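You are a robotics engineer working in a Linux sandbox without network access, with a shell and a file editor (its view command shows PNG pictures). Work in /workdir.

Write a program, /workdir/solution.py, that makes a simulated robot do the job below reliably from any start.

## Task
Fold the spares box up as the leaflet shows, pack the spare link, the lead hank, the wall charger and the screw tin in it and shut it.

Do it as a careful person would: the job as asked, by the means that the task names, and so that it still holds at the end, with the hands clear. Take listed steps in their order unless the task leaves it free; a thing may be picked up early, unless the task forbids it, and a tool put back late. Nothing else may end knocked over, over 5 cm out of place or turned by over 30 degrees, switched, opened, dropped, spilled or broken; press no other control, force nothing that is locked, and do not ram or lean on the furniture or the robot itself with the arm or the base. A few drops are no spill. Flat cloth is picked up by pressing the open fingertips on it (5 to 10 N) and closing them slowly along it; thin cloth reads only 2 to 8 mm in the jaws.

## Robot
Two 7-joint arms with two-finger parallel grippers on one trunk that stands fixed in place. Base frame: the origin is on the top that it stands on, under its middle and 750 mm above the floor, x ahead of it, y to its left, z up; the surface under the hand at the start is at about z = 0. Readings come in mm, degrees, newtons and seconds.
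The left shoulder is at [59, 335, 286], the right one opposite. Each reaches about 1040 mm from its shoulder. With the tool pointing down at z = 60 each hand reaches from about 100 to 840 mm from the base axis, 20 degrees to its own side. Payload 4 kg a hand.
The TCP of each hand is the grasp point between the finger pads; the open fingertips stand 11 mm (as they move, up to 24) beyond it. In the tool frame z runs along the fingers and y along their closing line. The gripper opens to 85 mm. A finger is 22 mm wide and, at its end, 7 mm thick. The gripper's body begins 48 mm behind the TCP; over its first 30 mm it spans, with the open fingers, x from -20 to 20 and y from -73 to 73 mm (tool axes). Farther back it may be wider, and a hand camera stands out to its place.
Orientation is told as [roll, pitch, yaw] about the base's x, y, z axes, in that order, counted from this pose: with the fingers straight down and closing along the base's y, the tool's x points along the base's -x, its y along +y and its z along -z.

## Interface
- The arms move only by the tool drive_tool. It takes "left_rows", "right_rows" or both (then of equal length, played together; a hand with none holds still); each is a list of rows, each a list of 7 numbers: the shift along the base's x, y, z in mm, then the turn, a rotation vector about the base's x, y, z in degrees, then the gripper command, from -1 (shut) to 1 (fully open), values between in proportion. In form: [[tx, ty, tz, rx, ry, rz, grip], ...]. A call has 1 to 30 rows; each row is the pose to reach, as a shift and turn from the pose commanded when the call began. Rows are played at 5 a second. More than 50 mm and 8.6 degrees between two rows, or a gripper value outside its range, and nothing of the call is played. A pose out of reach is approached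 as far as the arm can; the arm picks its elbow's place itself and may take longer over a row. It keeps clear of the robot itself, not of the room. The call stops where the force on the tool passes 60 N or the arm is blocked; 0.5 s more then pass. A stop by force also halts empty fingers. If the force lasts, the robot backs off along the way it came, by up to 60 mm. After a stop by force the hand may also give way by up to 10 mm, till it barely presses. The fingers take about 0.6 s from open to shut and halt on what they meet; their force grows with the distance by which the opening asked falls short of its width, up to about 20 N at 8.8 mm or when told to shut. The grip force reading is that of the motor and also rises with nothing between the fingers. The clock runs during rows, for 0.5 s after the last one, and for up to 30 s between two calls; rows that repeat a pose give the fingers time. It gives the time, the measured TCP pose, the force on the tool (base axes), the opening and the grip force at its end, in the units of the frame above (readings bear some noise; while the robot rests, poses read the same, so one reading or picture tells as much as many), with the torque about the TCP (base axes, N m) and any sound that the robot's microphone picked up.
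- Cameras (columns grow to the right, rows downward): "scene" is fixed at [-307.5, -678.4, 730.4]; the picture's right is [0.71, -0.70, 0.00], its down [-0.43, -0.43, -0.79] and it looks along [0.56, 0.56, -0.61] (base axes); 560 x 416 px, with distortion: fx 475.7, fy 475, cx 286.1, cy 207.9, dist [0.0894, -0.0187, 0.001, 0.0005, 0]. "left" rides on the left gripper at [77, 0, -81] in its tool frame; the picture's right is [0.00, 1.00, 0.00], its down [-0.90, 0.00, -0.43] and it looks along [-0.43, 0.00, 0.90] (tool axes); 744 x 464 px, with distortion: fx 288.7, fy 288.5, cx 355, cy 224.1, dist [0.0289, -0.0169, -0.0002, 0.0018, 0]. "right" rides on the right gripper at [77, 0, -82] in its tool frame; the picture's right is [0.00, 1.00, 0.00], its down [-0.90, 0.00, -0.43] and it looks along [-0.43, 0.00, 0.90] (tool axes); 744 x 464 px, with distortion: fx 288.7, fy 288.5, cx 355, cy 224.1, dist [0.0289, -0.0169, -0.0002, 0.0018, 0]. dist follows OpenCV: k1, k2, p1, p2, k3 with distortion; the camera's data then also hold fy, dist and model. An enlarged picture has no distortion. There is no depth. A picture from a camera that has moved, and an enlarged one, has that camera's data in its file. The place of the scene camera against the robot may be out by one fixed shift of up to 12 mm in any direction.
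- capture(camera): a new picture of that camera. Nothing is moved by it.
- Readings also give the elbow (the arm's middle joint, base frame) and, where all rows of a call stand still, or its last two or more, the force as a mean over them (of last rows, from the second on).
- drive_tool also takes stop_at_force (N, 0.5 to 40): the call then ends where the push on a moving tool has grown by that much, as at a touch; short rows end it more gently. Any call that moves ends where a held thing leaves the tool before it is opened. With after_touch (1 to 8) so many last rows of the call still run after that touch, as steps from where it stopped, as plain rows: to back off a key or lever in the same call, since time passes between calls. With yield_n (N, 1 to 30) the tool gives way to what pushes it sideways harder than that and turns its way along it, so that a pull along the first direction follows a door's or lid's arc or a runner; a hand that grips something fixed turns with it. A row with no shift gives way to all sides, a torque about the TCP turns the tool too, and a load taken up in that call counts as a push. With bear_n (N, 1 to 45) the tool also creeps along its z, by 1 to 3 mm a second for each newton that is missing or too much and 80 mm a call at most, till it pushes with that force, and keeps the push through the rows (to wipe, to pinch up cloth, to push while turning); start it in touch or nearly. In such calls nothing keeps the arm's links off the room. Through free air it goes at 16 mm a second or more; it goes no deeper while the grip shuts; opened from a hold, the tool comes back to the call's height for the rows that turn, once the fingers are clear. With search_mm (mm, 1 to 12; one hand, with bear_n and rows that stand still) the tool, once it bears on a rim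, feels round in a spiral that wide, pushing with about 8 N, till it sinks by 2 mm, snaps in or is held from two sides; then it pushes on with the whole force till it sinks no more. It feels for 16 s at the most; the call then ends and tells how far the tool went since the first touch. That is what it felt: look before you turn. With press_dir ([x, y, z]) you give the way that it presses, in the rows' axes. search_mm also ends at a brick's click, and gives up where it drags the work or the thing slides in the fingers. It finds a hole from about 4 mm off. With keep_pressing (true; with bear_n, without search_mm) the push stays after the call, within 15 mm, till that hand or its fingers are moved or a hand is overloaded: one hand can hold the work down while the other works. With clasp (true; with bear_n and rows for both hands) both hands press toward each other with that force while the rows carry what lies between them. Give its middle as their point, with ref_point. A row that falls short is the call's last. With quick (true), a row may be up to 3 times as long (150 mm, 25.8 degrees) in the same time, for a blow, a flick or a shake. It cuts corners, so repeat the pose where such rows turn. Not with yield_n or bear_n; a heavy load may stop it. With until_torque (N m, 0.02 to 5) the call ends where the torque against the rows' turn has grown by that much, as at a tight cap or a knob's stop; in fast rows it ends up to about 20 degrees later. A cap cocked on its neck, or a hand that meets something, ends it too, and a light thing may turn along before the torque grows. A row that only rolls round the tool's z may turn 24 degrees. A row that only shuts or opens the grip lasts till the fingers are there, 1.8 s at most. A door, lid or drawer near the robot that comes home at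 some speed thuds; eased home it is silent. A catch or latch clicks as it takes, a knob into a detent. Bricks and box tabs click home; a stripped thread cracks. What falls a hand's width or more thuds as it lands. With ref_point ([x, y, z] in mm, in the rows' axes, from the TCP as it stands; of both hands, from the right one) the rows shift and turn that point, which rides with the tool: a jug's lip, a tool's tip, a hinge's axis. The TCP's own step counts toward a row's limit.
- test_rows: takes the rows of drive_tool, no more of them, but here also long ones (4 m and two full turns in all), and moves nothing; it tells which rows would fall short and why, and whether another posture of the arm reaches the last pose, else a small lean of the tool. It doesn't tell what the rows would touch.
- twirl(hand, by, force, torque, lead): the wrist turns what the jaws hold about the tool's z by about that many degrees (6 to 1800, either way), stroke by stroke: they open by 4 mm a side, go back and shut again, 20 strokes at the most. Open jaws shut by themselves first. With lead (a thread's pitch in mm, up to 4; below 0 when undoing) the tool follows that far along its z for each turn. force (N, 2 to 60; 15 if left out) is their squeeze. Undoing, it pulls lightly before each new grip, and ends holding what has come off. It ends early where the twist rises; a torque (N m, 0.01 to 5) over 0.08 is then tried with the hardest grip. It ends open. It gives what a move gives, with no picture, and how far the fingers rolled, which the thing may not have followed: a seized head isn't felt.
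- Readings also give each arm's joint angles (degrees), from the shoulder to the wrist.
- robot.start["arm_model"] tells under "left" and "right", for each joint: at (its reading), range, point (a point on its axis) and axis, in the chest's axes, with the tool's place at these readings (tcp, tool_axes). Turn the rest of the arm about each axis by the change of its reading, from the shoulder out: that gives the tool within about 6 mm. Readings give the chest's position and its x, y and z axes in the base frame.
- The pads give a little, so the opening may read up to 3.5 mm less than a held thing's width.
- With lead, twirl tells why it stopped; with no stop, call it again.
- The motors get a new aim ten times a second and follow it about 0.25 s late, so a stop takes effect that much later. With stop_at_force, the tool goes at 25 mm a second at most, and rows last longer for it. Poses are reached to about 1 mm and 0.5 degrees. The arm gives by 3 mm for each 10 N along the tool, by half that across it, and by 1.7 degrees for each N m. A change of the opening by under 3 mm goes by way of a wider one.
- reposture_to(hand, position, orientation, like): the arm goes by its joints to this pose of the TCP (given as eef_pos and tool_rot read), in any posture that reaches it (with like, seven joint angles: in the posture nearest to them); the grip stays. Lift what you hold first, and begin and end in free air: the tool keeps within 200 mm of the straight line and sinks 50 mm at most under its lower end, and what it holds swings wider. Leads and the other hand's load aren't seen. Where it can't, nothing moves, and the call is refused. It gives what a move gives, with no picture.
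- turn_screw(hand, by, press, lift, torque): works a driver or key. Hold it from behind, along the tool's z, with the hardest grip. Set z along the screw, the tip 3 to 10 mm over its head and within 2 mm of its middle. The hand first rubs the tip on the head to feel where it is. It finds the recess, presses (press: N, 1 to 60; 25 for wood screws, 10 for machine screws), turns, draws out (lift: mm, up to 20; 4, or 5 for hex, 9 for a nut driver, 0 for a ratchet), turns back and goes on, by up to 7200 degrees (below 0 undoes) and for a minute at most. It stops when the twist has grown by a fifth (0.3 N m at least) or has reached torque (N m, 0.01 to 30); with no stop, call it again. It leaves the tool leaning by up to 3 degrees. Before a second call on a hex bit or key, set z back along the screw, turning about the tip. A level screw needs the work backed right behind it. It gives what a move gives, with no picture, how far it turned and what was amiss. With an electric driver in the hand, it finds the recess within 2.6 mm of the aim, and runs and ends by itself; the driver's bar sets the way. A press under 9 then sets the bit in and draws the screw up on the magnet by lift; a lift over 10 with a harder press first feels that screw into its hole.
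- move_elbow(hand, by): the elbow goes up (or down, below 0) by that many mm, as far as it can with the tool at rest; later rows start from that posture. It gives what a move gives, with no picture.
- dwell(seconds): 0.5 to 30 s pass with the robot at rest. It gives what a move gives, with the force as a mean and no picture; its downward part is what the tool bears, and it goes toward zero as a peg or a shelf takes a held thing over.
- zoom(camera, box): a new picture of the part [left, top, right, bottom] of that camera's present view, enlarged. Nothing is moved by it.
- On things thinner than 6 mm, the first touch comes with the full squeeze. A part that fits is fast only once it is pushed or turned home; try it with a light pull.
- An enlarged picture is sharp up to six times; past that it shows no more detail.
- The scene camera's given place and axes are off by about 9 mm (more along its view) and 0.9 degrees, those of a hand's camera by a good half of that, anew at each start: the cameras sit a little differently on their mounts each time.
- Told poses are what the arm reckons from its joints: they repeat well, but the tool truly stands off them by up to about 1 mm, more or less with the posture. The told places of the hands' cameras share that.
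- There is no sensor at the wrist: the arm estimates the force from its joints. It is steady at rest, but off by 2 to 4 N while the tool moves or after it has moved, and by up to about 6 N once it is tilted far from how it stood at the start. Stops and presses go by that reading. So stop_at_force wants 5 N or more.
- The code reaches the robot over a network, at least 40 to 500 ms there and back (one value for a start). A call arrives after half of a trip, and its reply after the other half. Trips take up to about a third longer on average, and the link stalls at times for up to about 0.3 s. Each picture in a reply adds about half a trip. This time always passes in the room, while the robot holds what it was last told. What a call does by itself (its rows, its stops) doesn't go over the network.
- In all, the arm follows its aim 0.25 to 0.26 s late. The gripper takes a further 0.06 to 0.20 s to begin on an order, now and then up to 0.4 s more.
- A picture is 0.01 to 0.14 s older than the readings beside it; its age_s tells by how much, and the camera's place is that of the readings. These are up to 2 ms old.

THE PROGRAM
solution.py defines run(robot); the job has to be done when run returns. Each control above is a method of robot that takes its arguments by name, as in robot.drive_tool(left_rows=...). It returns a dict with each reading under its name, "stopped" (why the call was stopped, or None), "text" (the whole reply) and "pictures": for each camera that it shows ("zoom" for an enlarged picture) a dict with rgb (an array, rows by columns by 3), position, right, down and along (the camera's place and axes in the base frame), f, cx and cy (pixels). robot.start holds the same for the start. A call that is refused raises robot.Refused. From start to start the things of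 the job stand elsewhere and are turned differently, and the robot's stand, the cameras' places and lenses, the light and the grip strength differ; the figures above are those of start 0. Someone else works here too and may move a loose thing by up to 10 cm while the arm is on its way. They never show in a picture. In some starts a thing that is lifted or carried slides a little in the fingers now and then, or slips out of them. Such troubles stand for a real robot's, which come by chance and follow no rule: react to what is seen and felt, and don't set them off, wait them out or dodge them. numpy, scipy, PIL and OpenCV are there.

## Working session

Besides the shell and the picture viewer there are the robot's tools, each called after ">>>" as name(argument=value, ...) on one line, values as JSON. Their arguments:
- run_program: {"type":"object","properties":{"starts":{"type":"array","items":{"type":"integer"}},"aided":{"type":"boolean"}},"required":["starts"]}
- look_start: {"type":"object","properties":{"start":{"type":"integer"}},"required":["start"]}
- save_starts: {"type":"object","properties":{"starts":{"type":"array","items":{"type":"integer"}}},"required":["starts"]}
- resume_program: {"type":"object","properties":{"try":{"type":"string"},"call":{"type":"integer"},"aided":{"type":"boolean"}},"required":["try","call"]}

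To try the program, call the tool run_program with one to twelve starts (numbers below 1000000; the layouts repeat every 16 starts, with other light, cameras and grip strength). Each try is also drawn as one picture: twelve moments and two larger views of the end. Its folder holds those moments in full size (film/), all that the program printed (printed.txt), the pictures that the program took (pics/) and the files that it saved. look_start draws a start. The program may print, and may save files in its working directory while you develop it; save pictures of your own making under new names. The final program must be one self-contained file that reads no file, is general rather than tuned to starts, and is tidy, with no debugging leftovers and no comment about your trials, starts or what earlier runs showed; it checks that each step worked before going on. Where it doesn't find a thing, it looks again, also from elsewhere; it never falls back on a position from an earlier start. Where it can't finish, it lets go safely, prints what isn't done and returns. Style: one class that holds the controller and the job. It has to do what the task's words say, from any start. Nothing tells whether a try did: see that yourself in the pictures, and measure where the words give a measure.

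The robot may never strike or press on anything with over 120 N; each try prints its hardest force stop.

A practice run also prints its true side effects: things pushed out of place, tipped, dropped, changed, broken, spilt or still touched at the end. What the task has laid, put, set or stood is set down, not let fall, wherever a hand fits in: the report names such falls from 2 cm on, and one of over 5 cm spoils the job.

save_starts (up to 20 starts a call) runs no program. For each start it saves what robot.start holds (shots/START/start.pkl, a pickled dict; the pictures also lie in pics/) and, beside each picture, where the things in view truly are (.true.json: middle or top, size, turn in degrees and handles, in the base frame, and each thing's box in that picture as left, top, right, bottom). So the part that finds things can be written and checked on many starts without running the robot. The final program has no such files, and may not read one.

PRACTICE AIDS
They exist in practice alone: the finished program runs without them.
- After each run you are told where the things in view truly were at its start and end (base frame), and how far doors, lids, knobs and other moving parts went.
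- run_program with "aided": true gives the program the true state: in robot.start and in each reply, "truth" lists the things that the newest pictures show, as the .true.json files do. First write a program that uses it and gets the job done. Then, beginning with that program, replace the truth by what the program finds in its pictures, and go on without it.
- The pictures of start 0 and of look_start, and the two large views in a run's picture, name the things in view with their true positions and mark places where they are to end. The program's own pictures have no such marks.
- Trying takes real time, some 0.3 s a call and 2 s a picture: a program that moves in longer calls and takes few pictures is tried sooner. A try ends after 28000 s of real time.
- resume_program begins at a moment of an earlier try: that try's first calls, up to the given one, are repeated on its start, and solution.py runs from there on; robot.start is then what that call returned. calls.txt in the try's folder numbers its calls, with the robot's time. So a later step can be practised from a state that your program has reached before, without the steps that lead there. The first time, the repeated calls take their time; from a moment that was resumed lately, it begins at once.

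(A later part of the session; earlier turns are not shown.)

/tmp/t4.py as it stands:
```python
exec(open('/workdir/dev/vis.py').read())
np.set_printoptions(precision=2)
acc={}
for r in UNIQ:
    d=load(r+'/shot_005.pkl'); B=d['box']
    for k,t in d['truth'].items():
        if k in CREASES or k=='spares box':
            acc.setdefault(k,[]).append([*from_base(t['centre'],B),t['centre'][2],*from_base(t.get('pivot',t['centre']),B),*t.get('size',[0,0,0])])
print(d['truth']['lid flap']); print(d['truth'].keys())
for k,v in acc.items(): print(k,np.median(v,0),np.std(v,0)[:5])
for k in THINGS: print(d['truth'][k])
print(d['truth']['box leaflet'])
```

View /workdir/dev/ends.png

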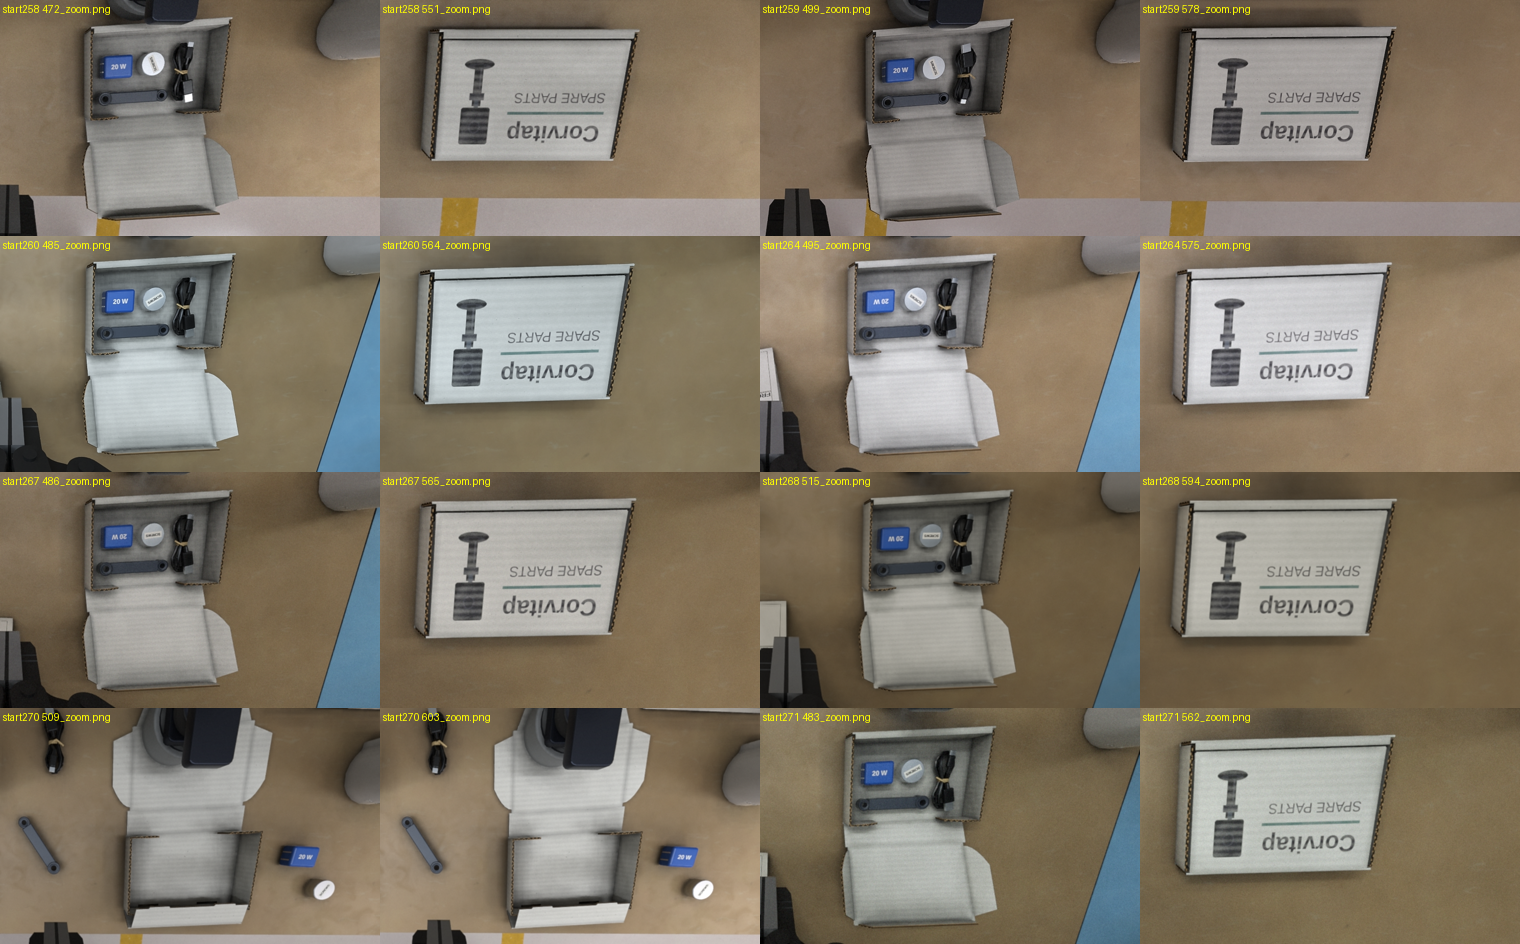

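View /workdir/runs/105_start270/film.png

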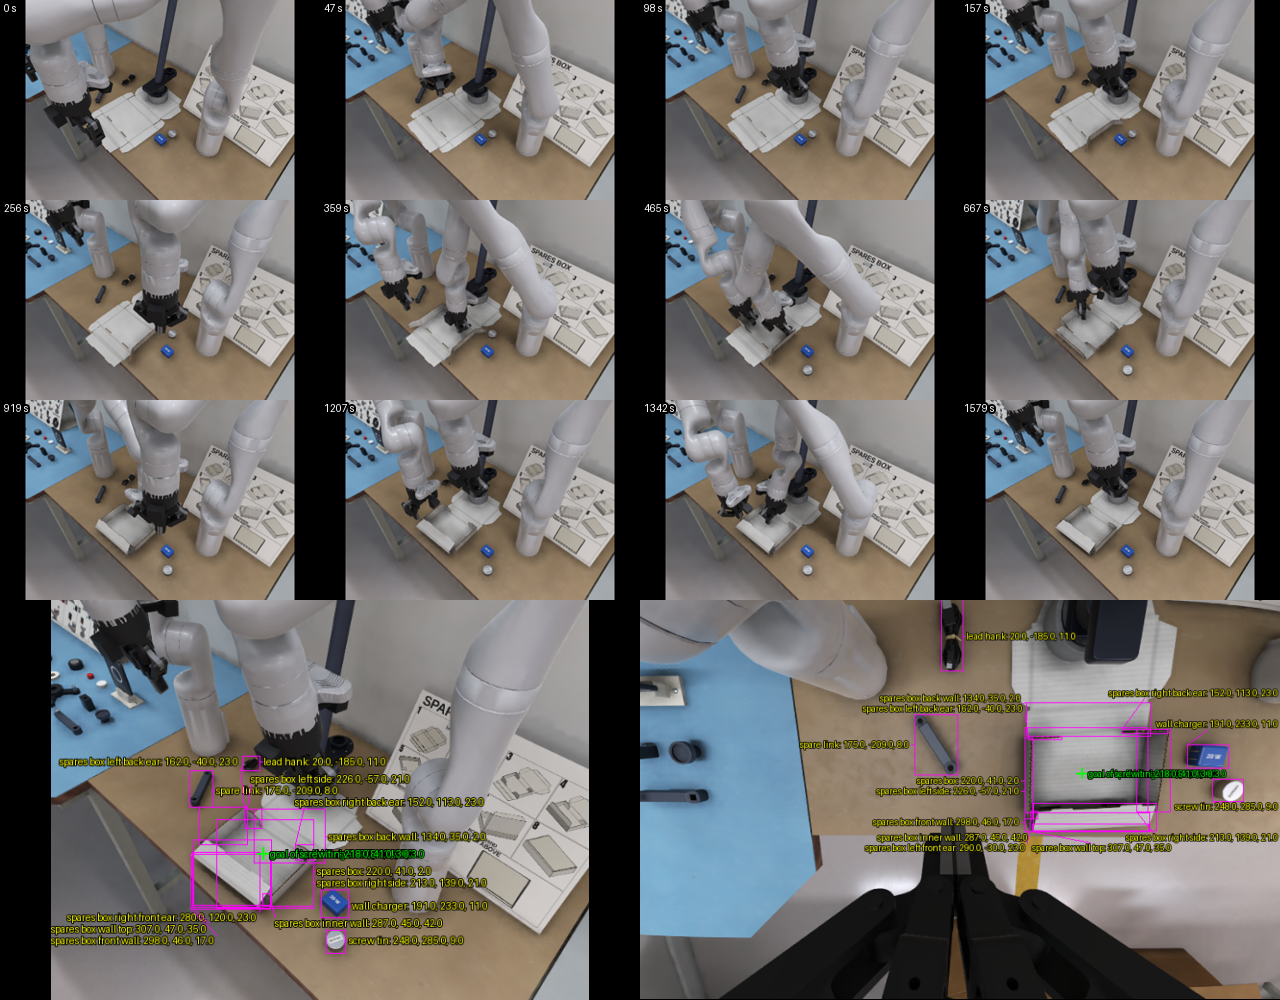

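```bash
cd /workdir; cat src/g_job*.py | head -420
```

```text
    # ------------------------------------------------------------------ the job

    def back_off(self):
        """After trouble: put down what is held, free the fingers and take both hands away."""
        widths = {hand: self.state[hand + '_gripper_width'] for hand in HANDS}
        if self.load and widths[self.load] > 1:
            try:
                self.set_down(self.load, 10)
            except Slipped:
                pass
        for hand in sorted(HANDS, key=widths.get, reverse=True):    # a hand that holds the box down leaves last
            on_card = not self.load and self.box is not None and outside(self.aim[hand], self.box, (480, 2 * SIDE + 40)) < 0
            if self.aim[hand][2] < (self.height + 40 if on_card else 100):
                if widths[hand] > 1:
                    self.go(hand, [changed(self.measured(hand), opening=min(widths[hand] + (36 if on_card else 11), 85))] * 4)
                up = changed(self.aim[hand], z=max(self.aim[hand][2] + 30, self.height))
                self.go(hand, [up] if on_card else [up, changed(up, opening=0)])
        self.load = None
        self.go_home()

    def until(self, what, done, act, tries=5):
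        """Look, and act until the look shows that the step is done."""
        troubled = False
        for attempt in range(tries + 1):
            try:
                if troubled:
                    self.back_off()
                troubled = False
                self.see()
                if done():
                    return
                if attempt < tries:
                    act(attempt)
            except (Trouble, self.robot.Refused) as trouble:
                print(f'While trying to {what}: {trouble}.')
                troubled = True
        raise Trouble(f'could not {what}')

    def stage(self, x, facing=0):
        """The box pose to start from when a place for some work is sought."""
        y = 35.0
        if self.leaflet is not None and self.leaflet[0] > 0:
            near = np.abs(self.leaflet[1]) - LEAFLET[1] / 2
            y = -np.sign(self.leaflet[1]) * max(y, 180 - near)
        return np.array([min(x, self.wall_x - 274), y, facing], float)

    def fold(self, name, least, work, wanted):
        """Work on a crease until it stays bent by an angle."""
        def act(attempt):
            for side in SIDES if name == 'front wall' else ():      # the sides must stand square for the roll
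                self.move_box(self.box, [side])
                self.see()
            self.perform(work(attempt), wanted)

        def bend():
            """The crease next to it counts too, as far as it moves the same edge."""
            beside = {'inner wall': self.angles['wall top'], 'back wall': self.angles['lid'] * LID / (WALL + LID)}
            return self.angles[name] + beside.get(name, 0)

        self.until(f'fold the {name}', lambda: bend() >= least, act)

    def fold_tray(self):
        self.see()
        wanted = self.stage(222, 0 if abs(wrap(self.box[2])) < 90 else 180)
        order = sorted(SIDES, key=lambda name: not self.cast(self.choices(self.side_work(name)), self.box, 2))
        for name in order:
            self.fold(f'{name} side', 74, lambda attempt: self.side_work(name, attempt), wanted)
        for name in order[::-1] * 2:      # the second round makes sure that every ear has stayed in
            self.fold(f'{name} back ear', 80, lambda _: self.ear_work(SIGN[name], 1), wanted)
            self.fold(f'{name} front ear', 55, lambda _: self.ear_work(SIGN[name], -1), wanted)
        self.fold('inner wall', 55, self.curl_work, wanted)
        self.fold('front wall', 84, self.roll_work, wanted)
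        self.angles.update(TRAY)
        self.loose.clear()

    def fold_lid(self):
        wanted = self.stage(min(160, self.edge_x - 208))
        for name in SIDES:
            self.fold(f'{name} lid wing', 35, lambda attempt: self.wing_work(name, attempt), wanted)
        self.fold('lid flap', 60, self.flap_work, wanted)

    def pack(self):
        for name in THINGS:
            self.until(f'pack the {name}', lambda: name in self.things and self.fits(name, self.things[name], 0),
                       lambda _: self.carry(name, self.places_in_box(name)), 8)
            self.packed.append(name)

    def fits(self, name, pose, margin):
        """Whether a thing at this pose lies in the tray, clear of its walls and of what is packed."""
        balls = thing_balls(name, pose)
        inside = (np.abs(from_base(balls, self.box) - (2, 0)) + balls[:, 3:] < (END - 2 - margin, SIDE - margin)).all()
        return inside and all(gaps(balls, thing_balls(other, self.things[other])) > margin - 8 for other in self.packed)

    def places_in_box(self, name):
        """A thing's own place in the box or, if something has come to lie there, the nearest free ones."""
        own = THINGS[name][1]
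        places = sorted(itertools.product(range(-34, 40, 8), range(-70, 71, 10), (0, 90)), key=lambda place: np.hypot(*np.subtract(place, own)[:2]))
        goals = [(*to_base(place[:2], self.box), self.box[2] + place[2], CARD) for place in (own, *places)]
        return goals[:1] if self.fits(name, goals[0], 4) else [goal for goal in goals if self.fits(name, goal, 9)][:12]

    def shut(self):
        def slope():
            return self.angles['back wall'] + self.angles['lid']

        def act(_):
            if slope() > 140:
                self.perform(self.close_work(), self.stage(215))
                self.state = self.robot.dwell(seconds=8)      # a lid that will not stay down rises meanwhile
            else:
                self.perform(self.tuck_work(), self.stage(215))

        self.fold('back wall', 12, self.lift_work, self.stage(175))
        self.height = TRAVEL_Z + 65
        self.fold('back wall', 29, self.raise_work, self.stage(165))
        self.until('shut the lid', lambda: self.angles['back wall'] > 83 and slope() > 176, act, 8)

    def do(self):
        """Do the whole job, or let go and tell what is left."""
        steps = [('find the box', self.survey), ('fold the tray', self.fold_tray), ("fold the lid's wings and flap", self.fold_lid),
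                 ('pack the things', self.pack), ('shut the box', self.shut)]
        try:
            while steps:
                steps[0][1]()
                steps.pop(0)
            print('The box is folded, packed and shut.')
        except Exception as trouble:      # whatever has gone wrong, the hands must not stay in the work
            print(f'Giving up: {trouble}. Not done: {", ".join(step for step, _ in steps)}.')
            with contextlib.suppress(Trouble):
                self.back_off()


def run(robot):
    BoxJob(robot).do()
```

```bash
cd /workdir; grep -n "def " src/d_ops*.py; awk '/def curl_work/,/def wing_work/' src/d_ops*.py; sed -n 255,345p runs/105_start270/calls.txt | cut -c1-220
```

```text
5:    def across(crease, out, camera):
10:        def at(x, z, opening=60, lean=4.8, pad=1):
15:    def prise(at, width, bite, attempt):
22:    def panel_work(self, creases, out, width, r, most, bite, attempt, spots, outcome):
28:            def over(a):
40:    def side_work(self, name, attempt=0):
46:    def wing_work(self, name, attempt):
51:    def flap_work(self, attempt):
55:    def ear_work(self, side, end):
64:            def at(along, out, z, opening):
67:            def pad(a):
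70:            def shut(a):
78:    def front_work(self, strokes, places, outcome):
83:    def curl_work(self, attempt):
87:        def strokes(at):
102:    def roll_work(self, attempt):
106:        def strokes(at):
121:    def press_tabs(self, hand, press):
147:    def on_lid(slope, wall, along=LID, inward=-CARD / 2):
151:    def lift_work(self, attempt):
158:            def held(wall, opening=0, above=0):
167:    def raise_work(self, _):
172:            def at(wall, behind=0):
179:    def tuck_work(self):
186:        def at(side, slope, squeeze=0, behind=0, above=0):
214:    def join_in(self, holder, strokes):
223:    def close_work(self):
228:            def at(slope, above=0, wall=90):
    def curl_work(self, attempt):
        """Fold the inner wall flat onto the front wall, so that it springs back to a right angle.

        Pushing along the inner wall as it rises makes its own crease give way, not the wall top's."""
        def strokes(at):
            return [self.prise(at, FRONT_WIDTH, 16, attempt)[0],
                    [at(x, z, 60, lean) for x, z, lean in ((63.5, 1, 4.5), (63, 3.5, 3), (62.5, 6.5, 0))],
                    [at(x, z, 60, lean) for x, z, lean in ((61.5, 9, -3), (60, 12, -6))],
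                    [at(x, z, 60, lean) for x, z, lean in ((58, 15, -9), (55.5, 18, -12))],
                    [at(x, z, 60, lean) for x, z, lean in ((53, 21, -14), (50, 23.5, -14))],
                    [at(x, z, 60, lean) for x, z, lean in ((46, 26, -14), (42, 27, -14))],
                    [at(x, z, 60, lean) for x, z, lean in ((58, 24, -7), (74, 16, 0), (82, 10, 0))],
                    [at(*p, 60, 0) for p in ((72, 10), (66, 13), (61, 18), (56, 24), (51, 27))],
                    [at(*p, 60, 0) for p in ((46, 28), (40, 27), (34, 25))],
                    [at(*p, 60, 0) for p in ((29, 22), (25, 18), (22, 13))],
                    [at(*p, 60, 0) for p in ((20, 9), (19, 6))],
                    [at(*p, 60, 0) for p in ((21, 15), (28, 30), (42, 34), (56, 34))]]
        return self.front_work(strokes, (32, 22, 10), {'front wall': 0, 'wall top': 3, 'inner wall': 80})

    def roll_work(self, attempt):
        """Raise the front wall, roll the inner wall over the ears and pinch the two together."""
        width = WALL + 6 * cos(self.angles['wall top'])

        def strokes(at):
            return [[at(width + 10, 20, 68), at(width + 10, 5, 68), *self.prise(at, width, 11, attempt)[0][3:]],
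                    self.prise(at, width, 11, attempt)[1],
                    [at(x, z, 60, lean) for x, z, lean in ((20, 28, 7), (15, 31, 9), (11, 34, 12), (8, 37, 15), (5, 39, 18),
                                                           (3, 41, 20), (1, 42, 22), (-1, 42.5, 23))],
                    [at(-1, 42.5, opening, 23) for opening in (55, 50, 45, 40, 36, 32, 29, 29, 29)],
                    [at(*p) for p in ((0, 40, 29, 21), (1, 37, 29, 18), (2, 34, 29, 14), (2, 32, 29, 9))],
                    [at(*p) for p in ((2, 30, 29, 4), (2, 27, 29, 0), (2, 24, 29, 0), (2, 21, 29, 0))],
                    [at(*p, 0) for p in ((2, 18, 26), (2, 15, 23), (2, 13, 19), (2, 12, 16))],
                    [at(2, 12, 12, 0), at(1, 12, 8, 0)],
                    [at(-4.5, 12, 0, 0)] * 3]
        presses = [tip_pose([-END, side * v, RIM], yaw, (0, side * lean))
                   for side, v, yaw, lean in itertools.product((1, -1), (50, 70, 80), range(0, 360, 90), (0, 7, 14, -7))]
        return self.front_work(strokes, (45, 34, 56), TRAY)._replace(presses=np.array(presses))

    def press_tabs(self, hand, press):
        """While one hand pinches the front wall, the other presses on its top till the tabs click."""
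        for _ in range(3):
            if self.state[hand + '_gripper_width'] > 13:
                self.go(hand, [self.aim[hand]] * 6)
        if not 4 < self.state[hand + '_gripper_width'] < 22:
            raise Trouble('the inner wall has not rolled over')
        presser = OTHER[hand]
        u, v = from_base(self.measured(hand), self.box)
        press = placed(presser, changed(press, x=u + 2), self.box)
        self.travel(presser, changed(press, z=press[2] + 12))
        self.heard = ''
        self.go(presser, [changed(press, z=press[2] + dz) for dz in (4, 0, -4, -8)])
        pinch = self.aim[hand]
        for force in (42, 48, 51, 51, 51):
            if self.heard.count('click') < 2:
                self.bear(presser, force)
                self.go(hand, [changed(pinch, opening=self.state[hand + '_gripper_width'] + 3)] * 2)
                self.go(hand, [pinch, pinch, changed(pinch, z=pinch[2] - 4)])
        if self.heard.count('click') < 2:
            raise Trouble('the tabs have not clicked')
        top = placed(hand, tip_pose([u, v, RIM], pinch[3] - self.box[2]), self.box)
        self.go(hand, [changed(pinch, opening=24)] * 2 + [changed(top, z=top[2] + 10, opening=w) for w in (24, 0, 0)])
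        self.go(hand, [changed(top, z=top[2] + dz) for dz in (3, -2, -6, -9, -9, 0, 10)])

    @staticmethod
    def on_lid(slope, wall, along=LID, inward=-CARD / 2):
        """A point of the lid, as its distance beyond the back crease and its height."""
        return spin((WALL, 0), wall) + spin((along, inward), slope) + (0, CARD / 2)

    def lift_work(self, attempt):
        """Pinch the flap and swing the lid up, so that the back wall's crease is the first to give way."""
        start, bent = self.angles['back wall'], self.angles['lid']
        ways = []
        for v, camera in itertools.product((30, -30, 55, -55), (1, -1)):
            at = self.across((END, v), (1, 0), camera)

            def held(wall, opening=0, above=0):
                return at(*self.on_lid(wall + bent, wall, LID + 1, 11 + above), opening, max(-wall - bent, -36), 0)

            ways.append((0, [[held(start, 30, 30), held(start, 30), held(start, 14), *[held(start)] * 3],
                             [held(wall) for wall in np.linspace(start, 68 + 8 * attempt, 16)],
                             [held(wall) for wall in range(62, 25, -6)],
                             [held(26, 20), held(26, 36), held(26, 36, 30)]]))
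        return Work(ways, holds_at([(-END + 2, v, RIM) for v in (80, -80, 55, -55)]), {'back wall': 22, 'lid': 2})

    def raise_work(self, _):
        """Push the lifted lid upright from behind; it springs back half way."""
        start, bent = self.angles['back wall'], self.angles['lid']
        ways = []
        for v in (0, 30, -30):
            def at(wall, behind=0):
                x, z = self.on_lid(wall + bent, wall)
                return tip_pose([END + x + FINGER / 2 + behind, v, max(z - 36, 6)], 0)

            ways.append((abs(v) / 4, [[at(start, 14), *map(at, np.linspace(start, 90, 16))], [*map(at, range(82, 41, -8)), at(42, 6)]]))
        return Work(ways, holds_at([(-END + 2, v, RIM) for v in (80, -80, 55, -55)]), {'back wall': 37, 'lid': 2})

    def tuck_work(self):
        """Push the lid up and over, then bring it down with both hands, each with a finger outside a wing.

        The wings spring outward against the sides, and that is what holds the lid down."""
        bent = self.angles['lid']
        start = self.angles['back wall'] + bent

        def at(side, slope, squeeze=0, behind=0, above=0):
            wall = min(slope - bent, 90)
            x, z = self.on_lid(slope, wall, 87) if slope > 90 else self.on_lid(slope, wall) - (0, np.interp(slope, (30, 90), (50, 36)))
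            along, inward = np.array([[cos(slope), 0, sin(slope)], [-sin(slope), 0, cos(slope)]])
            reach = np.interp(slope, (70, 120, 152, 168), (0, 1, 1, 0))
            jaw = reach * (16 * along + (13.5 + 3 * squeeze) * inward) + [0, side * (60 - 19 * squeeze), 0]   # from pad to pad
            opening = 63.5 - 16.5 * squeeze
            tilt = np.interp(slope, (70, 120, 130, 148), (0, 22, 22, 13))
            across = side * jaw / np.linalg.norm(jaw)
            wide = np.cross(across, [-sin(tilt), 0, -cos(tilt)])
            axes = np.column_stack([wide, across, np.cross(wide, across)])
            axes /= np.linalg.norm(axes, axis=0)
            ahead, back = np.array([[edge, -side * opening / 2, tip_length(opening)] for edge in (11, -11)]) @ axes.T
            tcp = [END + x + behind, side * 47, max(z, 4) + above] - ahead - inward * max((back - ahead) @ inward, 0)
            return np.array([*tcp, *yaw_and_lean(axes), opening])

        ways = [(0, [[at(side, start, behind=12), *[at(side, slope) for slope in np.linspace(start, 130, 22)]]]) for side in (1, -1)]
        together = {hand: [[at(side, 130, behind=6, above=6), at(side, 130)],
                           [at(side, 130, squeeze) for squeeze in (0.2, 0.4, 0.6, 0.8, 1, 1, 1)],
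                           [at(side, slope, 1) for slope in range(132, 153, 2)],
                           [at(side, 152, squeeze) for squeeze in (0.8, 0.6, 0.4, 0.2, 0, 0)],
                           [at(side, slope) for slope in (155, 158, 161, 164, 164)],
                           [at(side, 164, above=above) for above in (2, 4, 7, 10, 14, 18, 24, 40)]] for hand, side in SIGN.items()}
        swept = [(END + x, v, z, 0) for slope in range(90, 135, 7) for width in (0, 26) for v in np.linspace(-85, 85, 18)
                 for x, z in [self.on_lid(slope, 90, *spin((width, 0), max(self.angles['lid flap'], 85)) + (LID, 0))]]
        holds = [tip_pose([-END - 1.5, v, RIM], 0, (-6, 0)) for v in (60, -60, 76, -76)]
        return Work(ways, np.array(holds), {**SHUT, 'lid': 72}, [swept], together=together)

    def join_in(self, holder, strokes):
        """The hand that held the box down goes to the lid, and both make their strokes together."""
        first = placed(holder, strokes[holder][0], self.box)
        self.let_go(holder)
        self.go(holder, [changed(self.aim[holder], z=self.height), changed(first[0], z=self.height), *first])
        for k in range(1, len(strokes[holder])):
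            if self.drive({hand: placed(hand, strokes[hand][k], self.box) for hand in HANDS}, stop_at_force=25):
                raise Trouble('the wings have met the sides')

    def close_work(self):
        """Press the lid home. The flap slides down the fingers that hold the front wall, and so gets behind it."""
        start = self.angles['back wall'] + self.angles['lid']
        ways = []
        for v, yaw in itertools.product((50, -50, 30, -30), (0, 180)):
            def at(slope, above=0, wall=90):
                x, z = self.on_lid(slope, wall, 74)
                return tip_pose([END + x - FINGER / 2, v, z + above], yaw)

            ways.append((0.05 * (50 - abs(v)), [
                [at(min(start, 170), 14), *map(at, np.linspace(min(start, 170), 173, 9))],
                [*map(at, (175, 177, 179)), *[at(180, -push, 93) for push in (1, 2.5, 2.5, 2.5)]],
                [at(180, above, 93) for above in (-1, 1, 3, 6, 20)]]))
        holds = [tip_pose([-END, v, RIM], 0) for v in (60, -60, 72, -72)]
        return Work(ways, np.array(holds), SHUT, None, alone=2)
255 702.0 s drive_tool
256 703.4 s drive_tool
257 705.9 s drive_tool
258 718.9 s reposture_to
259 721.0 s reposture_to
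260 721.5 s capture
261 722.0 s capture
262 722.5 s zoom
263 723.0 s zoom
264 728.2 s reposture_to
265 741.2 s reposture_to
266 742.9 s drive_tool
267 743.2 s capture
268 744.8 s drive_tool
269 746.4 s drive_tool
270 747.9 s drive_tool
271 749.3 s drive_tool
272 751.7 s drive_tool
273 764.7 s reposture_to
274 766.8 s reposture_to
275 767.1 s capture
276 767.7 s capture
277 768.1 s zoom
278 768.6 s zoom
279 785.3 s reposture_to
280 786.5 s drive_tool
281 786.9 s capture
282 789.4 s drive_tool
283 790.4 s drive_tool
284 797.5 s reposture_to
285 799.7 s drive_tool
286 802.5 s drive_tool
287 804.8 s drive_tool
288 807.3 s drive_tool
289 809.9 s drive_tool
290 812.3 s drive_tool
291 813.9 s drive_tool
292 815.4 s drive_tool
293 818.5 s drive_tool
294 819.9 s drive_tool
295 821.8 s drive_tool
296 827.0 s reposture_to
297 837.6 s reposture_to
298 839.5 s reposture_to
299 847.0 s reposture_to
300 848.9 s drive_tool
301 849.2 s capture
302 849.7 s capture
303 850.3 s zoom
304 850.9 s zoom
305 859.0 s reposture_to
306 872.1 s reposture_to
307 873.7 s drive_tool
308 874.0 s capture
309 875.6 s drive_tool
310 877.2 s drive_tool
311 878.7 s drive_tool
312 880.2 s drive_tool
313 882.6 s drive_tool
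314 895.6 s reposture_to
315 897.8 s reposture_to
316 898.1 s capture
317 898.6 s capture
318 899.1 s zoom
319 899.6 s zoom
320 904.7 s reposture_to
321 917.7 s reposture_to
322 919.3 s drive_tool
323 919.6 s capture
324 921.2 s drive_tool
325 922.8 s drive_tool
326 924.3 s drive_tool
327 925.7 s drive_tool
328 928.3 s drive_tool
329 941.2 s reposture_to
330 943.4 s reposture_to
331 943.8 s capture
332 944.2 s capture
333 944.7 s zoom
334 945.3 s zoom
335 961.9 s reposture_to
336 963.1 s drive_tool
337 963.4 s capture
338 966.2 s drive_tool
339 967.2 s drive_tool
340 974.3 s reposture_to
341 976.5 s drive_tool
342 979.4 s drive_tool
343 981.6 s drive_tool
344 984.0 s drive_tool
345 986.6 s drive_tool
```

```bash
cd /workdir; python3 - <<'E'
from PIL import Image, ImageDraw
import glob
names=['286_zoom','302_zoom','318_zoom','347_zoom','379_zoom','413_zoom','285_zoom','301_zoom','317_zoom','346_zoom','378_zoom','412_zoom']
W,H=500,320
im=Image.new('RGB',(W*3,H*4))
for i,n in enumerate(names):
    p=Image.open(f'runs/105_start270/pics/{n}.png').convert('RGB').resize((W,H))
    ImageDraw.Draw(p).text((3,3),n,fill='yellow')
    im.paste(p,((i%3)*W,(i//3)*H))
im.save('dev/f270.png')
E
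```

```text
(no output)
```

View /workdir/dev/f270.png

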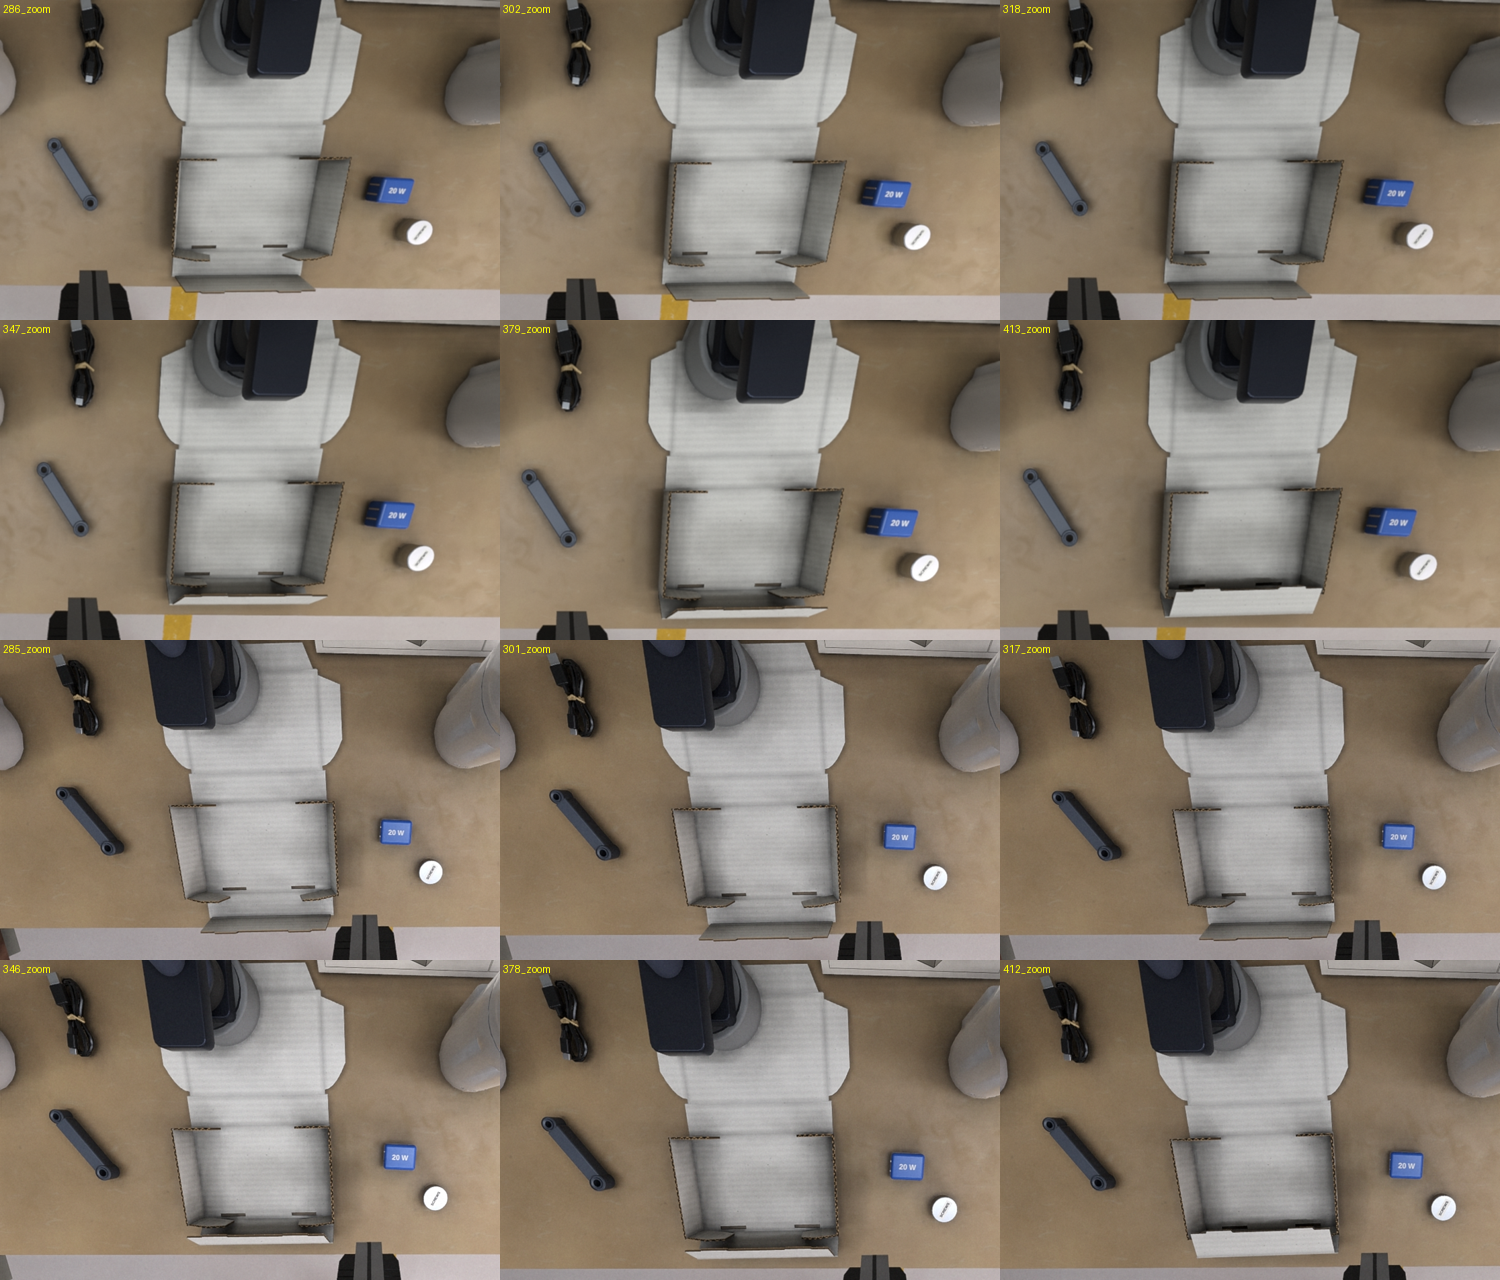

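```bash
cd /workdir; cat mk2.sh; ls src; cat src/t4.py; cat src/z_dev.py | head -90; sed -n 240,252p runs/105_start270/calls.txt; sed -n 1,21p src/d_ops*.py; sed -n 78,82p src/d_ops*.py; awk '/def perform/,/def zzz/' src/c_ctl*.py | head -80
```

```text
#!/bin/bash
cd /workdir/src; cat [a-y]_*.py z_dev.py "$@" > ../solution.py; python3 -m pyflakes ../solution.py 2>/dev/null | head
a_head.py
b_model.py
b_see.py
c_ctl.py
d_ops.py
e_things.py
f_look.py
g_job.py
s110.py
s132.py
s241.py
t1.py
t10.py
t10b.py
t10c.py
t11.py
t12.py
t13.py
t2.py
t3.py
t4.py
t5.py
t6.py
t7.py
t8.py
t9.py
z_dev.py
def run(robot):
    c=Dev(robot); c.do()
    c.state=c.robot.dwell(seconds=20); c.note(c.robot.capture(camera='scene'))
    print('END calls',c.calls,c.state['time'],'cpu %.0f'%time.process_time(),{k:c.truth.get(k,{}).get('now') for k in ('lid','back wall','lid flap','left lid wing','right lid wing')})


import builtins, time
def print(*a):
    with open('log.txt','a') as f: builtins.print(*a,file=f)
np.set_printoptions(suppress=True,precision=1,linewidth=200)
SHORT={'left side':'SL','right side':'SR','left front ear':'eLF','right front ear':'eRF','left back ear':'eLB','right back ear':'eRB','front wall':'h1','wall top':'h2','inner wall':'h3','back wall':'BW','lid':'lid','lid flap':'flap','left lid wing':'WL','right lid wing':'WR'}
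class Dev(BoxJob):
    verbose=True; spy=False
    def __init__(s,robot):
        s.calls=0; super().__init__(Counter(robot,s)); s.truth={}; s.last={}; s.note(s.state); s.infold=False
    def resume(s,yaws,openings=(0,0)):
        for h,y,w in zip(HANDS,yaws,openings): s.aim[h][3]=y; s.aim[h]=s.measured(h); s.aim[h][6]=w
    def note(s,r):
        s.now=set()
        for t in r.get('truth') or []: n=t['name'].replace('spares box ',''); s.truth[n]=t; s.now.add(n)
        if 'lid' in s.now and 'back wall' not in s.now and s.box is not None and 'pivot' in s.truth['lid']:
            p=s.truth['lid']['pivot']; B=s.true_box(); b=np.degrees(np.arctan2(p[2]-1.5,from_base(p,s.box if B is None else B)[0]-END))
            if p[2]>3: s.truth['back wall']=dict(s.truth.get('back wall',{}),now=round(b,1)); s.now.add('BWx')
    def true_box(s):
        L={'spares box':(0,0),'back wall':(66.6,0),'front wall':(-66.6,0),'left side':(0,96.45),'right side':(0,-96.45)}
        for n,q,par in (('lid',(104.5,0),['back wall']),('lid flap',(227.5,0),['back wall','lid'])):
            if all(k in s.truth and abs(s.truth[k]['now'])<2 for k in par): L[n]=q
        ks=[k for k in L if k in s.now]
        if len(ks)<2: return None
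        A=np.array([L[k] for k in ks],float); P=np.array([s.truth[k].get('pivot',s.truth[k]['centre'])[:2] for k in ks])
        a=np.degrees(np.angle((((P-P.mean(0))@[1,1j])*np.conj((A-A.mean(0))@[1,1j])).sum()))
        return np.array([*(P.mean(0)-spin(A.mean(0),a)),a])
    def go(s,hand,poses,step=35.,**o):
        n=len(s.heard)
        try: return super().go(hand,poses,step,**o)
        finally:
            r=s.state; s.note(r); now=s.now
            if s.spy and r[hand+'_eef_pos'][2]<200 and abs(r[hand+'_eef_pos'][2]-140)>2: s.note(s.robot.capture(camera='scene')); s.now|=now
            a={SHORT[k]:s.truth[k]['now'] for k in s.truth if k in SHORT}
            ch=' '.join('%s=%.0f'%(k,v) for k,v in sorted(a.items()) if abs(v-s.last.get(k,0))>1.9 and not s.last.__setitem__(k,v))
            b=s.true_box()
            if b is not None and not np.allclose(s.last.get('box',0),b,atol=1.5): s.last['box']=b; ch+=' box'+str(b)
            m=s.measured(hand); B=s.box if s.box is not None else np.zeros(3)
            g=lambda v:'('+','.join('%.0f'%x for x in v)+')'
            F=np.array(r[hand+'_wrist_force']); e=m[:3]-s.aim[hand][:3]
            if s.verbose and (m[2]<240 or ch or r['stopped']): print('%4.0f %s p%s e%s F%s w%.0f g%.0f'%(r['time'],hand[0],g([*from_base(m,B),m[2]]),g([*spin(e[:2],-B[2]),e[2]]),g([*spin(F[:2],-B[2]),F[2]]),r[hand+'_gripper_width'],r[hand+'_grip_force']),(r['stopped'] or '')[:70],s.heard[n:],'>>',ch)
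    def drive(s,paths,**o):
        if len(paths)==1: return super().drive(paths,**o)
        try: return super().drive(paths,**o)
        finally:
            r=s.state; s.note(r)
            if s.spy: s.snap((20,0,50),70); s.note(s.robot.capture(camera='scene'))
            a={SHORT[k]:s.truth[k]['now'] for k in s.truth if k in SHORT}
            ch=' '.join('%s=%.0f'%(k,v) for k,v in sorted(a.items()) if abs(v-s.last.get(k,0))>.9 and not s.last.__setitem__(k,v))
            g=lambda v:'('+','.join('%.0f'%x for x in v)+')'; B=s.box
            print('%4.0f'%r['time'],*['%s p%s F%s'%(h[0],g([*from_base(s.measured(h),B),s.measured(h)[2]]),g(r[h+'_wrist_force'])) for h in HANDS],(r['stopped'] or '')[:70],[l for l in r['text'].splitlines() if l.startswith('heard')],'>>',ch,s.true_box())
    def swing(s,hand,pose):
        t=s.state['time']; a=s.aim[hand]
        try: ok=super().swing(hand,pose)
        except Trouble: print(s.state['text']); raise
        s.note(s.state)
        print('%4.0f %s swing'%(s.state['time'],hand[0]),ok,a[:4],'->',pose[:6],'dt %.1f'%(s.state['time']-t),'e',(s.measured(hand)-pose)[:6],'dq',(s.state[hand+'_joint angles']-posture(hand,pose)).round())
        return ok
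    def back_off(s):
        print(s.state['text']); super().back_off()
    def set_up(s,work,wanted):
        t=time.process_time(); c=super().set_up(work,wanted)
        print('  cast',c[0],'start',c[1][0][0],'hold',c[2],'press',c[3],'box',s.box,'cpu %.1f'%(time.process_time()-t)); return c
    def move_box(s,goal,*a):
        print('  move box',s.box,'->',goal,*a); return super().move_box(goal,*a)
    def snap(s,p=(0,0,20),r=160):
        cam=s.robot.capture(camera='scene')['pictures']['scene']; d=to_base(p,s.box)-cam['position']
        u,v=[cam['f']*(d@cam[k])/(d@cam['along'])+cam[c] for k,c in (('right','cx'),('down','cy'))]
        s.robot.zoom(camera='scene',box=[int(max(u-r*.7,0)),int(max(v-r*.6,0)),int(u+r*.7),int(v+r*.4)])
    def until(s,what,*a):
        print('==',what,'call',s.calls); s.spy=False; return super().until(what,*a)
    def plan_carry(s,name,goals):
        t=time.process_time(); p=super().plan_carry(name,goals)
        print('  carry',name,s.things[name],p and (p[0],p[1][0],p[1][-1]),'cpu %.1f'%(time.process_time()-t)); return p
    def logsee(s,views,fit=None):
        b=s.true_box(); a={SHORT[k]:(s.angles[k],s.truth[k]['now']) for k in CREASES if k in s.truth}
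        print('  seen',s.box,'err',None if b is None else wrap(s.box-b),'q %.2f'%card_score(views,s.box,s.angles).mean(),' '.join('%s=%.0f/%.0f'%(k,*v) for k,v in a.items() if max(map(abs,v))>2))
    def view(s,hand):
        r=s.robot.capture(camera=hand); s.note(r); return s.to_view(hand,r['pictures'][hand])
    def see_box(s,views):
        super().see_box(views); s.logsee(views)
    def see_things(s,views):
        super().see_things(views)
        e={n:np.array([*(p[:2]-s.truth[n]['centre'][:2]),wrap(p[2]-s.truth[n]['yaw'],180)*(n!='screw tin')]) for n,p in s.things.items() if n in s.truth and n not in s.packed}
        bad={n:v for n,v in e.items() if np.abs(v).max()>3.5}; miss=[n for n in THINGS if n not in s.things]
        if bad or miss: print('  THINGS',bad,'missing',miss)
    def survey(s):
        super().survey(); b=s.true_box()
        print('survey',s.box,'err',None if b is None else wrap(s.box-b),'edge',s.edge_x,s.wall_x,'leaflet',s.leaflet,s.truth.get('box leaflet',{}).get('centre'),s.mounts,s.home_errors,'call',s.calls)
240 649.2 s drive_tool
241 651.4 s drive_tool
242 666.7 s reposture_to
243 668.6 s drive_tool
244 675.0 s reposture_to
245 675.4 s capture
246 675.9 s capture
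247 676.4 s zoom
248 676.9 s zoom
249 682.2 s reposture_to
250 695.2 s reposture_to
251 696.9 s drive_tool
252 697.2 s capture

    # ------------------------------------------------------------------ the strokes of each fold

    @staticmethod
    def across(crease, out, camera):
        """A maker of poses whose outer pad (or inner one) is x outside a crease and z above the table."""
        out = np.array(out, float)
        yaw = np.degrees(np.arctan2(out[1], out[0])) + 90 * camera

        def at(x, z, opening=60, lean=4.8, pad=1):
            return tip_pose([*(crease + x * out), z], yaw, lean * out, opening, pad * out)
        return at

    @staticmethod
    def prise(at, width, bite, attempt):
        """Strokes that press a pad on a panel's edge and take it up by friction, half way."""
        low = -2 - attempt
        return [[at(width + 6, z) for z in (9, 3, low, low)] + [at(width + x, low + min(x, 0) / 15) for x in np.linspace(3, -bite, 7)],
                [at((width - bite) * cos(a), (width - 3) * sin(a) + np.interp(a, (0, 20), (low, -0.8)) - bite / 15)
                 for a in (4, 10, 17, 24, 31, 38, 45)]]

    def front_work(self, strokes, places, outcome):
        ways = [(0, strokes(self.across((-END, side * v), (-1, 0), camera)))
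                for v, side, camera in itertools.product(places, (1, -1), (1, -1))]
        return Work(ways, holds_at([(u, v, CARD) for u in (0, 18) for v in (0, -25, 25, -55, 55)]), outcome)

    def perform(self, work, wanted):
        """One hand holds the box down while the other makes the strokes."""
        hand, strokes, hold, press = self.set_up(work, wanted)
        holder = OTHER[hand]
        hold = placed(holder, hold, self.box)
        self.travel(holder, changed(hold, z=hold[2] + 100))
        self.check_box(holder)
        self.press(holder, hold, 34)
        self.travel(hand, placed(hand, strokes[0][0], self.box))
        box, anchor = self.box, self.measured(holder)[:2]
        self.expect(work.outcome)
        held = len(strokes) - work.alone
        for stroke in strokes[:held]:
            self.go(hand, placed(hand, stroke, self.box))
            self.box = box + np.append(self.measured(holder)[:2] - anchor, 0)     # it slides with the holder
        if work.alone:
            self.let_go(holder)
        for stroke in strokes[held:]:
            self.go(hand, placed(hand, stroke, self.box))
        if press is not None:
            self.press_tabs(hand, press)
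        if work.together:
            self.join_in(holder, work.together)
        self.go_home(hand, holder)

    def expect(self, angles):
        self.loose |= set(angles)
        self.hoped.update(angles)

    def let_go(self, holder):
        """Take the hand that bears on the front wall off it, and away from the lid."""
        hold = self.aim[holder]
        top = self.measured(holder)[2]
        self.go(holder, [*[changed(hold, z=z) for z in np.linspace(hold[2], top + 2, 4)[1:]],
                         changed(hold, x=hold[0] - 8, z=top + 5), changed(hold, x=hold[0] - 8, z=top + 25)])

    def press(self, hand, pose, force):
        """Come down on what lies under the fingertips at this pose and bear on it."""
        self.go(hand, [changed(pose, z=pose[2] + dz) for dz in (20, 10, 3, -2, -7)])
        self.bear(hand, force)

    def bear(self, hand, force):
        """Make a hand that presses down press with this force."""
        missing = force - self.state[hand + '_wrist_force'][2]
        self.go(hand, [changed(self.aim[hand], z=self.aim[hand][2] - np.clip(missing / STIFFNESS, -3, 9))])

    def move_box(self, goal, sides=SIDES):
        """Pinch a raised side, which squares it, and slide the box; to turn it round, lift it over the things."""
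        swing = wrap(goal[2] - self.box[2])
        raised = [SIGN[name] for name in sides if self.angles[name + ' side'] > 55]
        if not raised:
            return self.drag_box(goal)
        lift = 36 if abs(swing) > 90 else 0
        height = 27 if self.packed else 12
        best, top = None, -np.inf
        for swing in ([swing, swing - 360 * np.sign(swing)] if lift else [swing]):
            boxes = self.box_path(goal, swing)
            for hand, side, u, yaw, lean in itertools.product(HANDS, raised, (35, 0, -30), (0, 180), (0, 10, -10)):
                grip = tip_pose([u, side * SIDE, height], yaw, (lean, 0))
                path = np.array([placed(hand, grip, box) for box in boxes])
                path[:, 3] = path[0, 3] + boxes[:, 2] - boxes[0, 2]
                from_lid = gaps(hand_balls([changed(grip, z=z, opening=36) for z in range(50, 200, 25)]), self.card_balls(66)).min()
                room = min(self.room(hand, [changed(pose, opening=36) for pose in path]).min(), from_lid + 4)
                score = min(room, 20) - 0.4 * abs(lean) - 0.05 * abs(u - 35)
                if room > 0 and score > top:
                    best, top = (hand, grip, side, boxes, path), score
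        if best is None:
            raise Trouble('no hand can move the box')
        hand, grip, side, boxes, path = best
        if self.clear_table(boxes[-1:] if lift else boxes):
            return
        crease = 'left side' if side > 0 else 'right side'
        lean_out = 12 * cos(self.angles[crease])

        def astride(pose, box, opening):
            shift = spin([0, side * (opening / 12 + lean_out / 2)], box[2])
            return changed(pose, x=pose[0] + shift[0], y=pose[1] + shift[1], opening=opening)

        self.make_way(hand, path)
        self.travel(hand, changed(astride(path[0], boxes[0], 36), z=path[0, 2] + 100))
```

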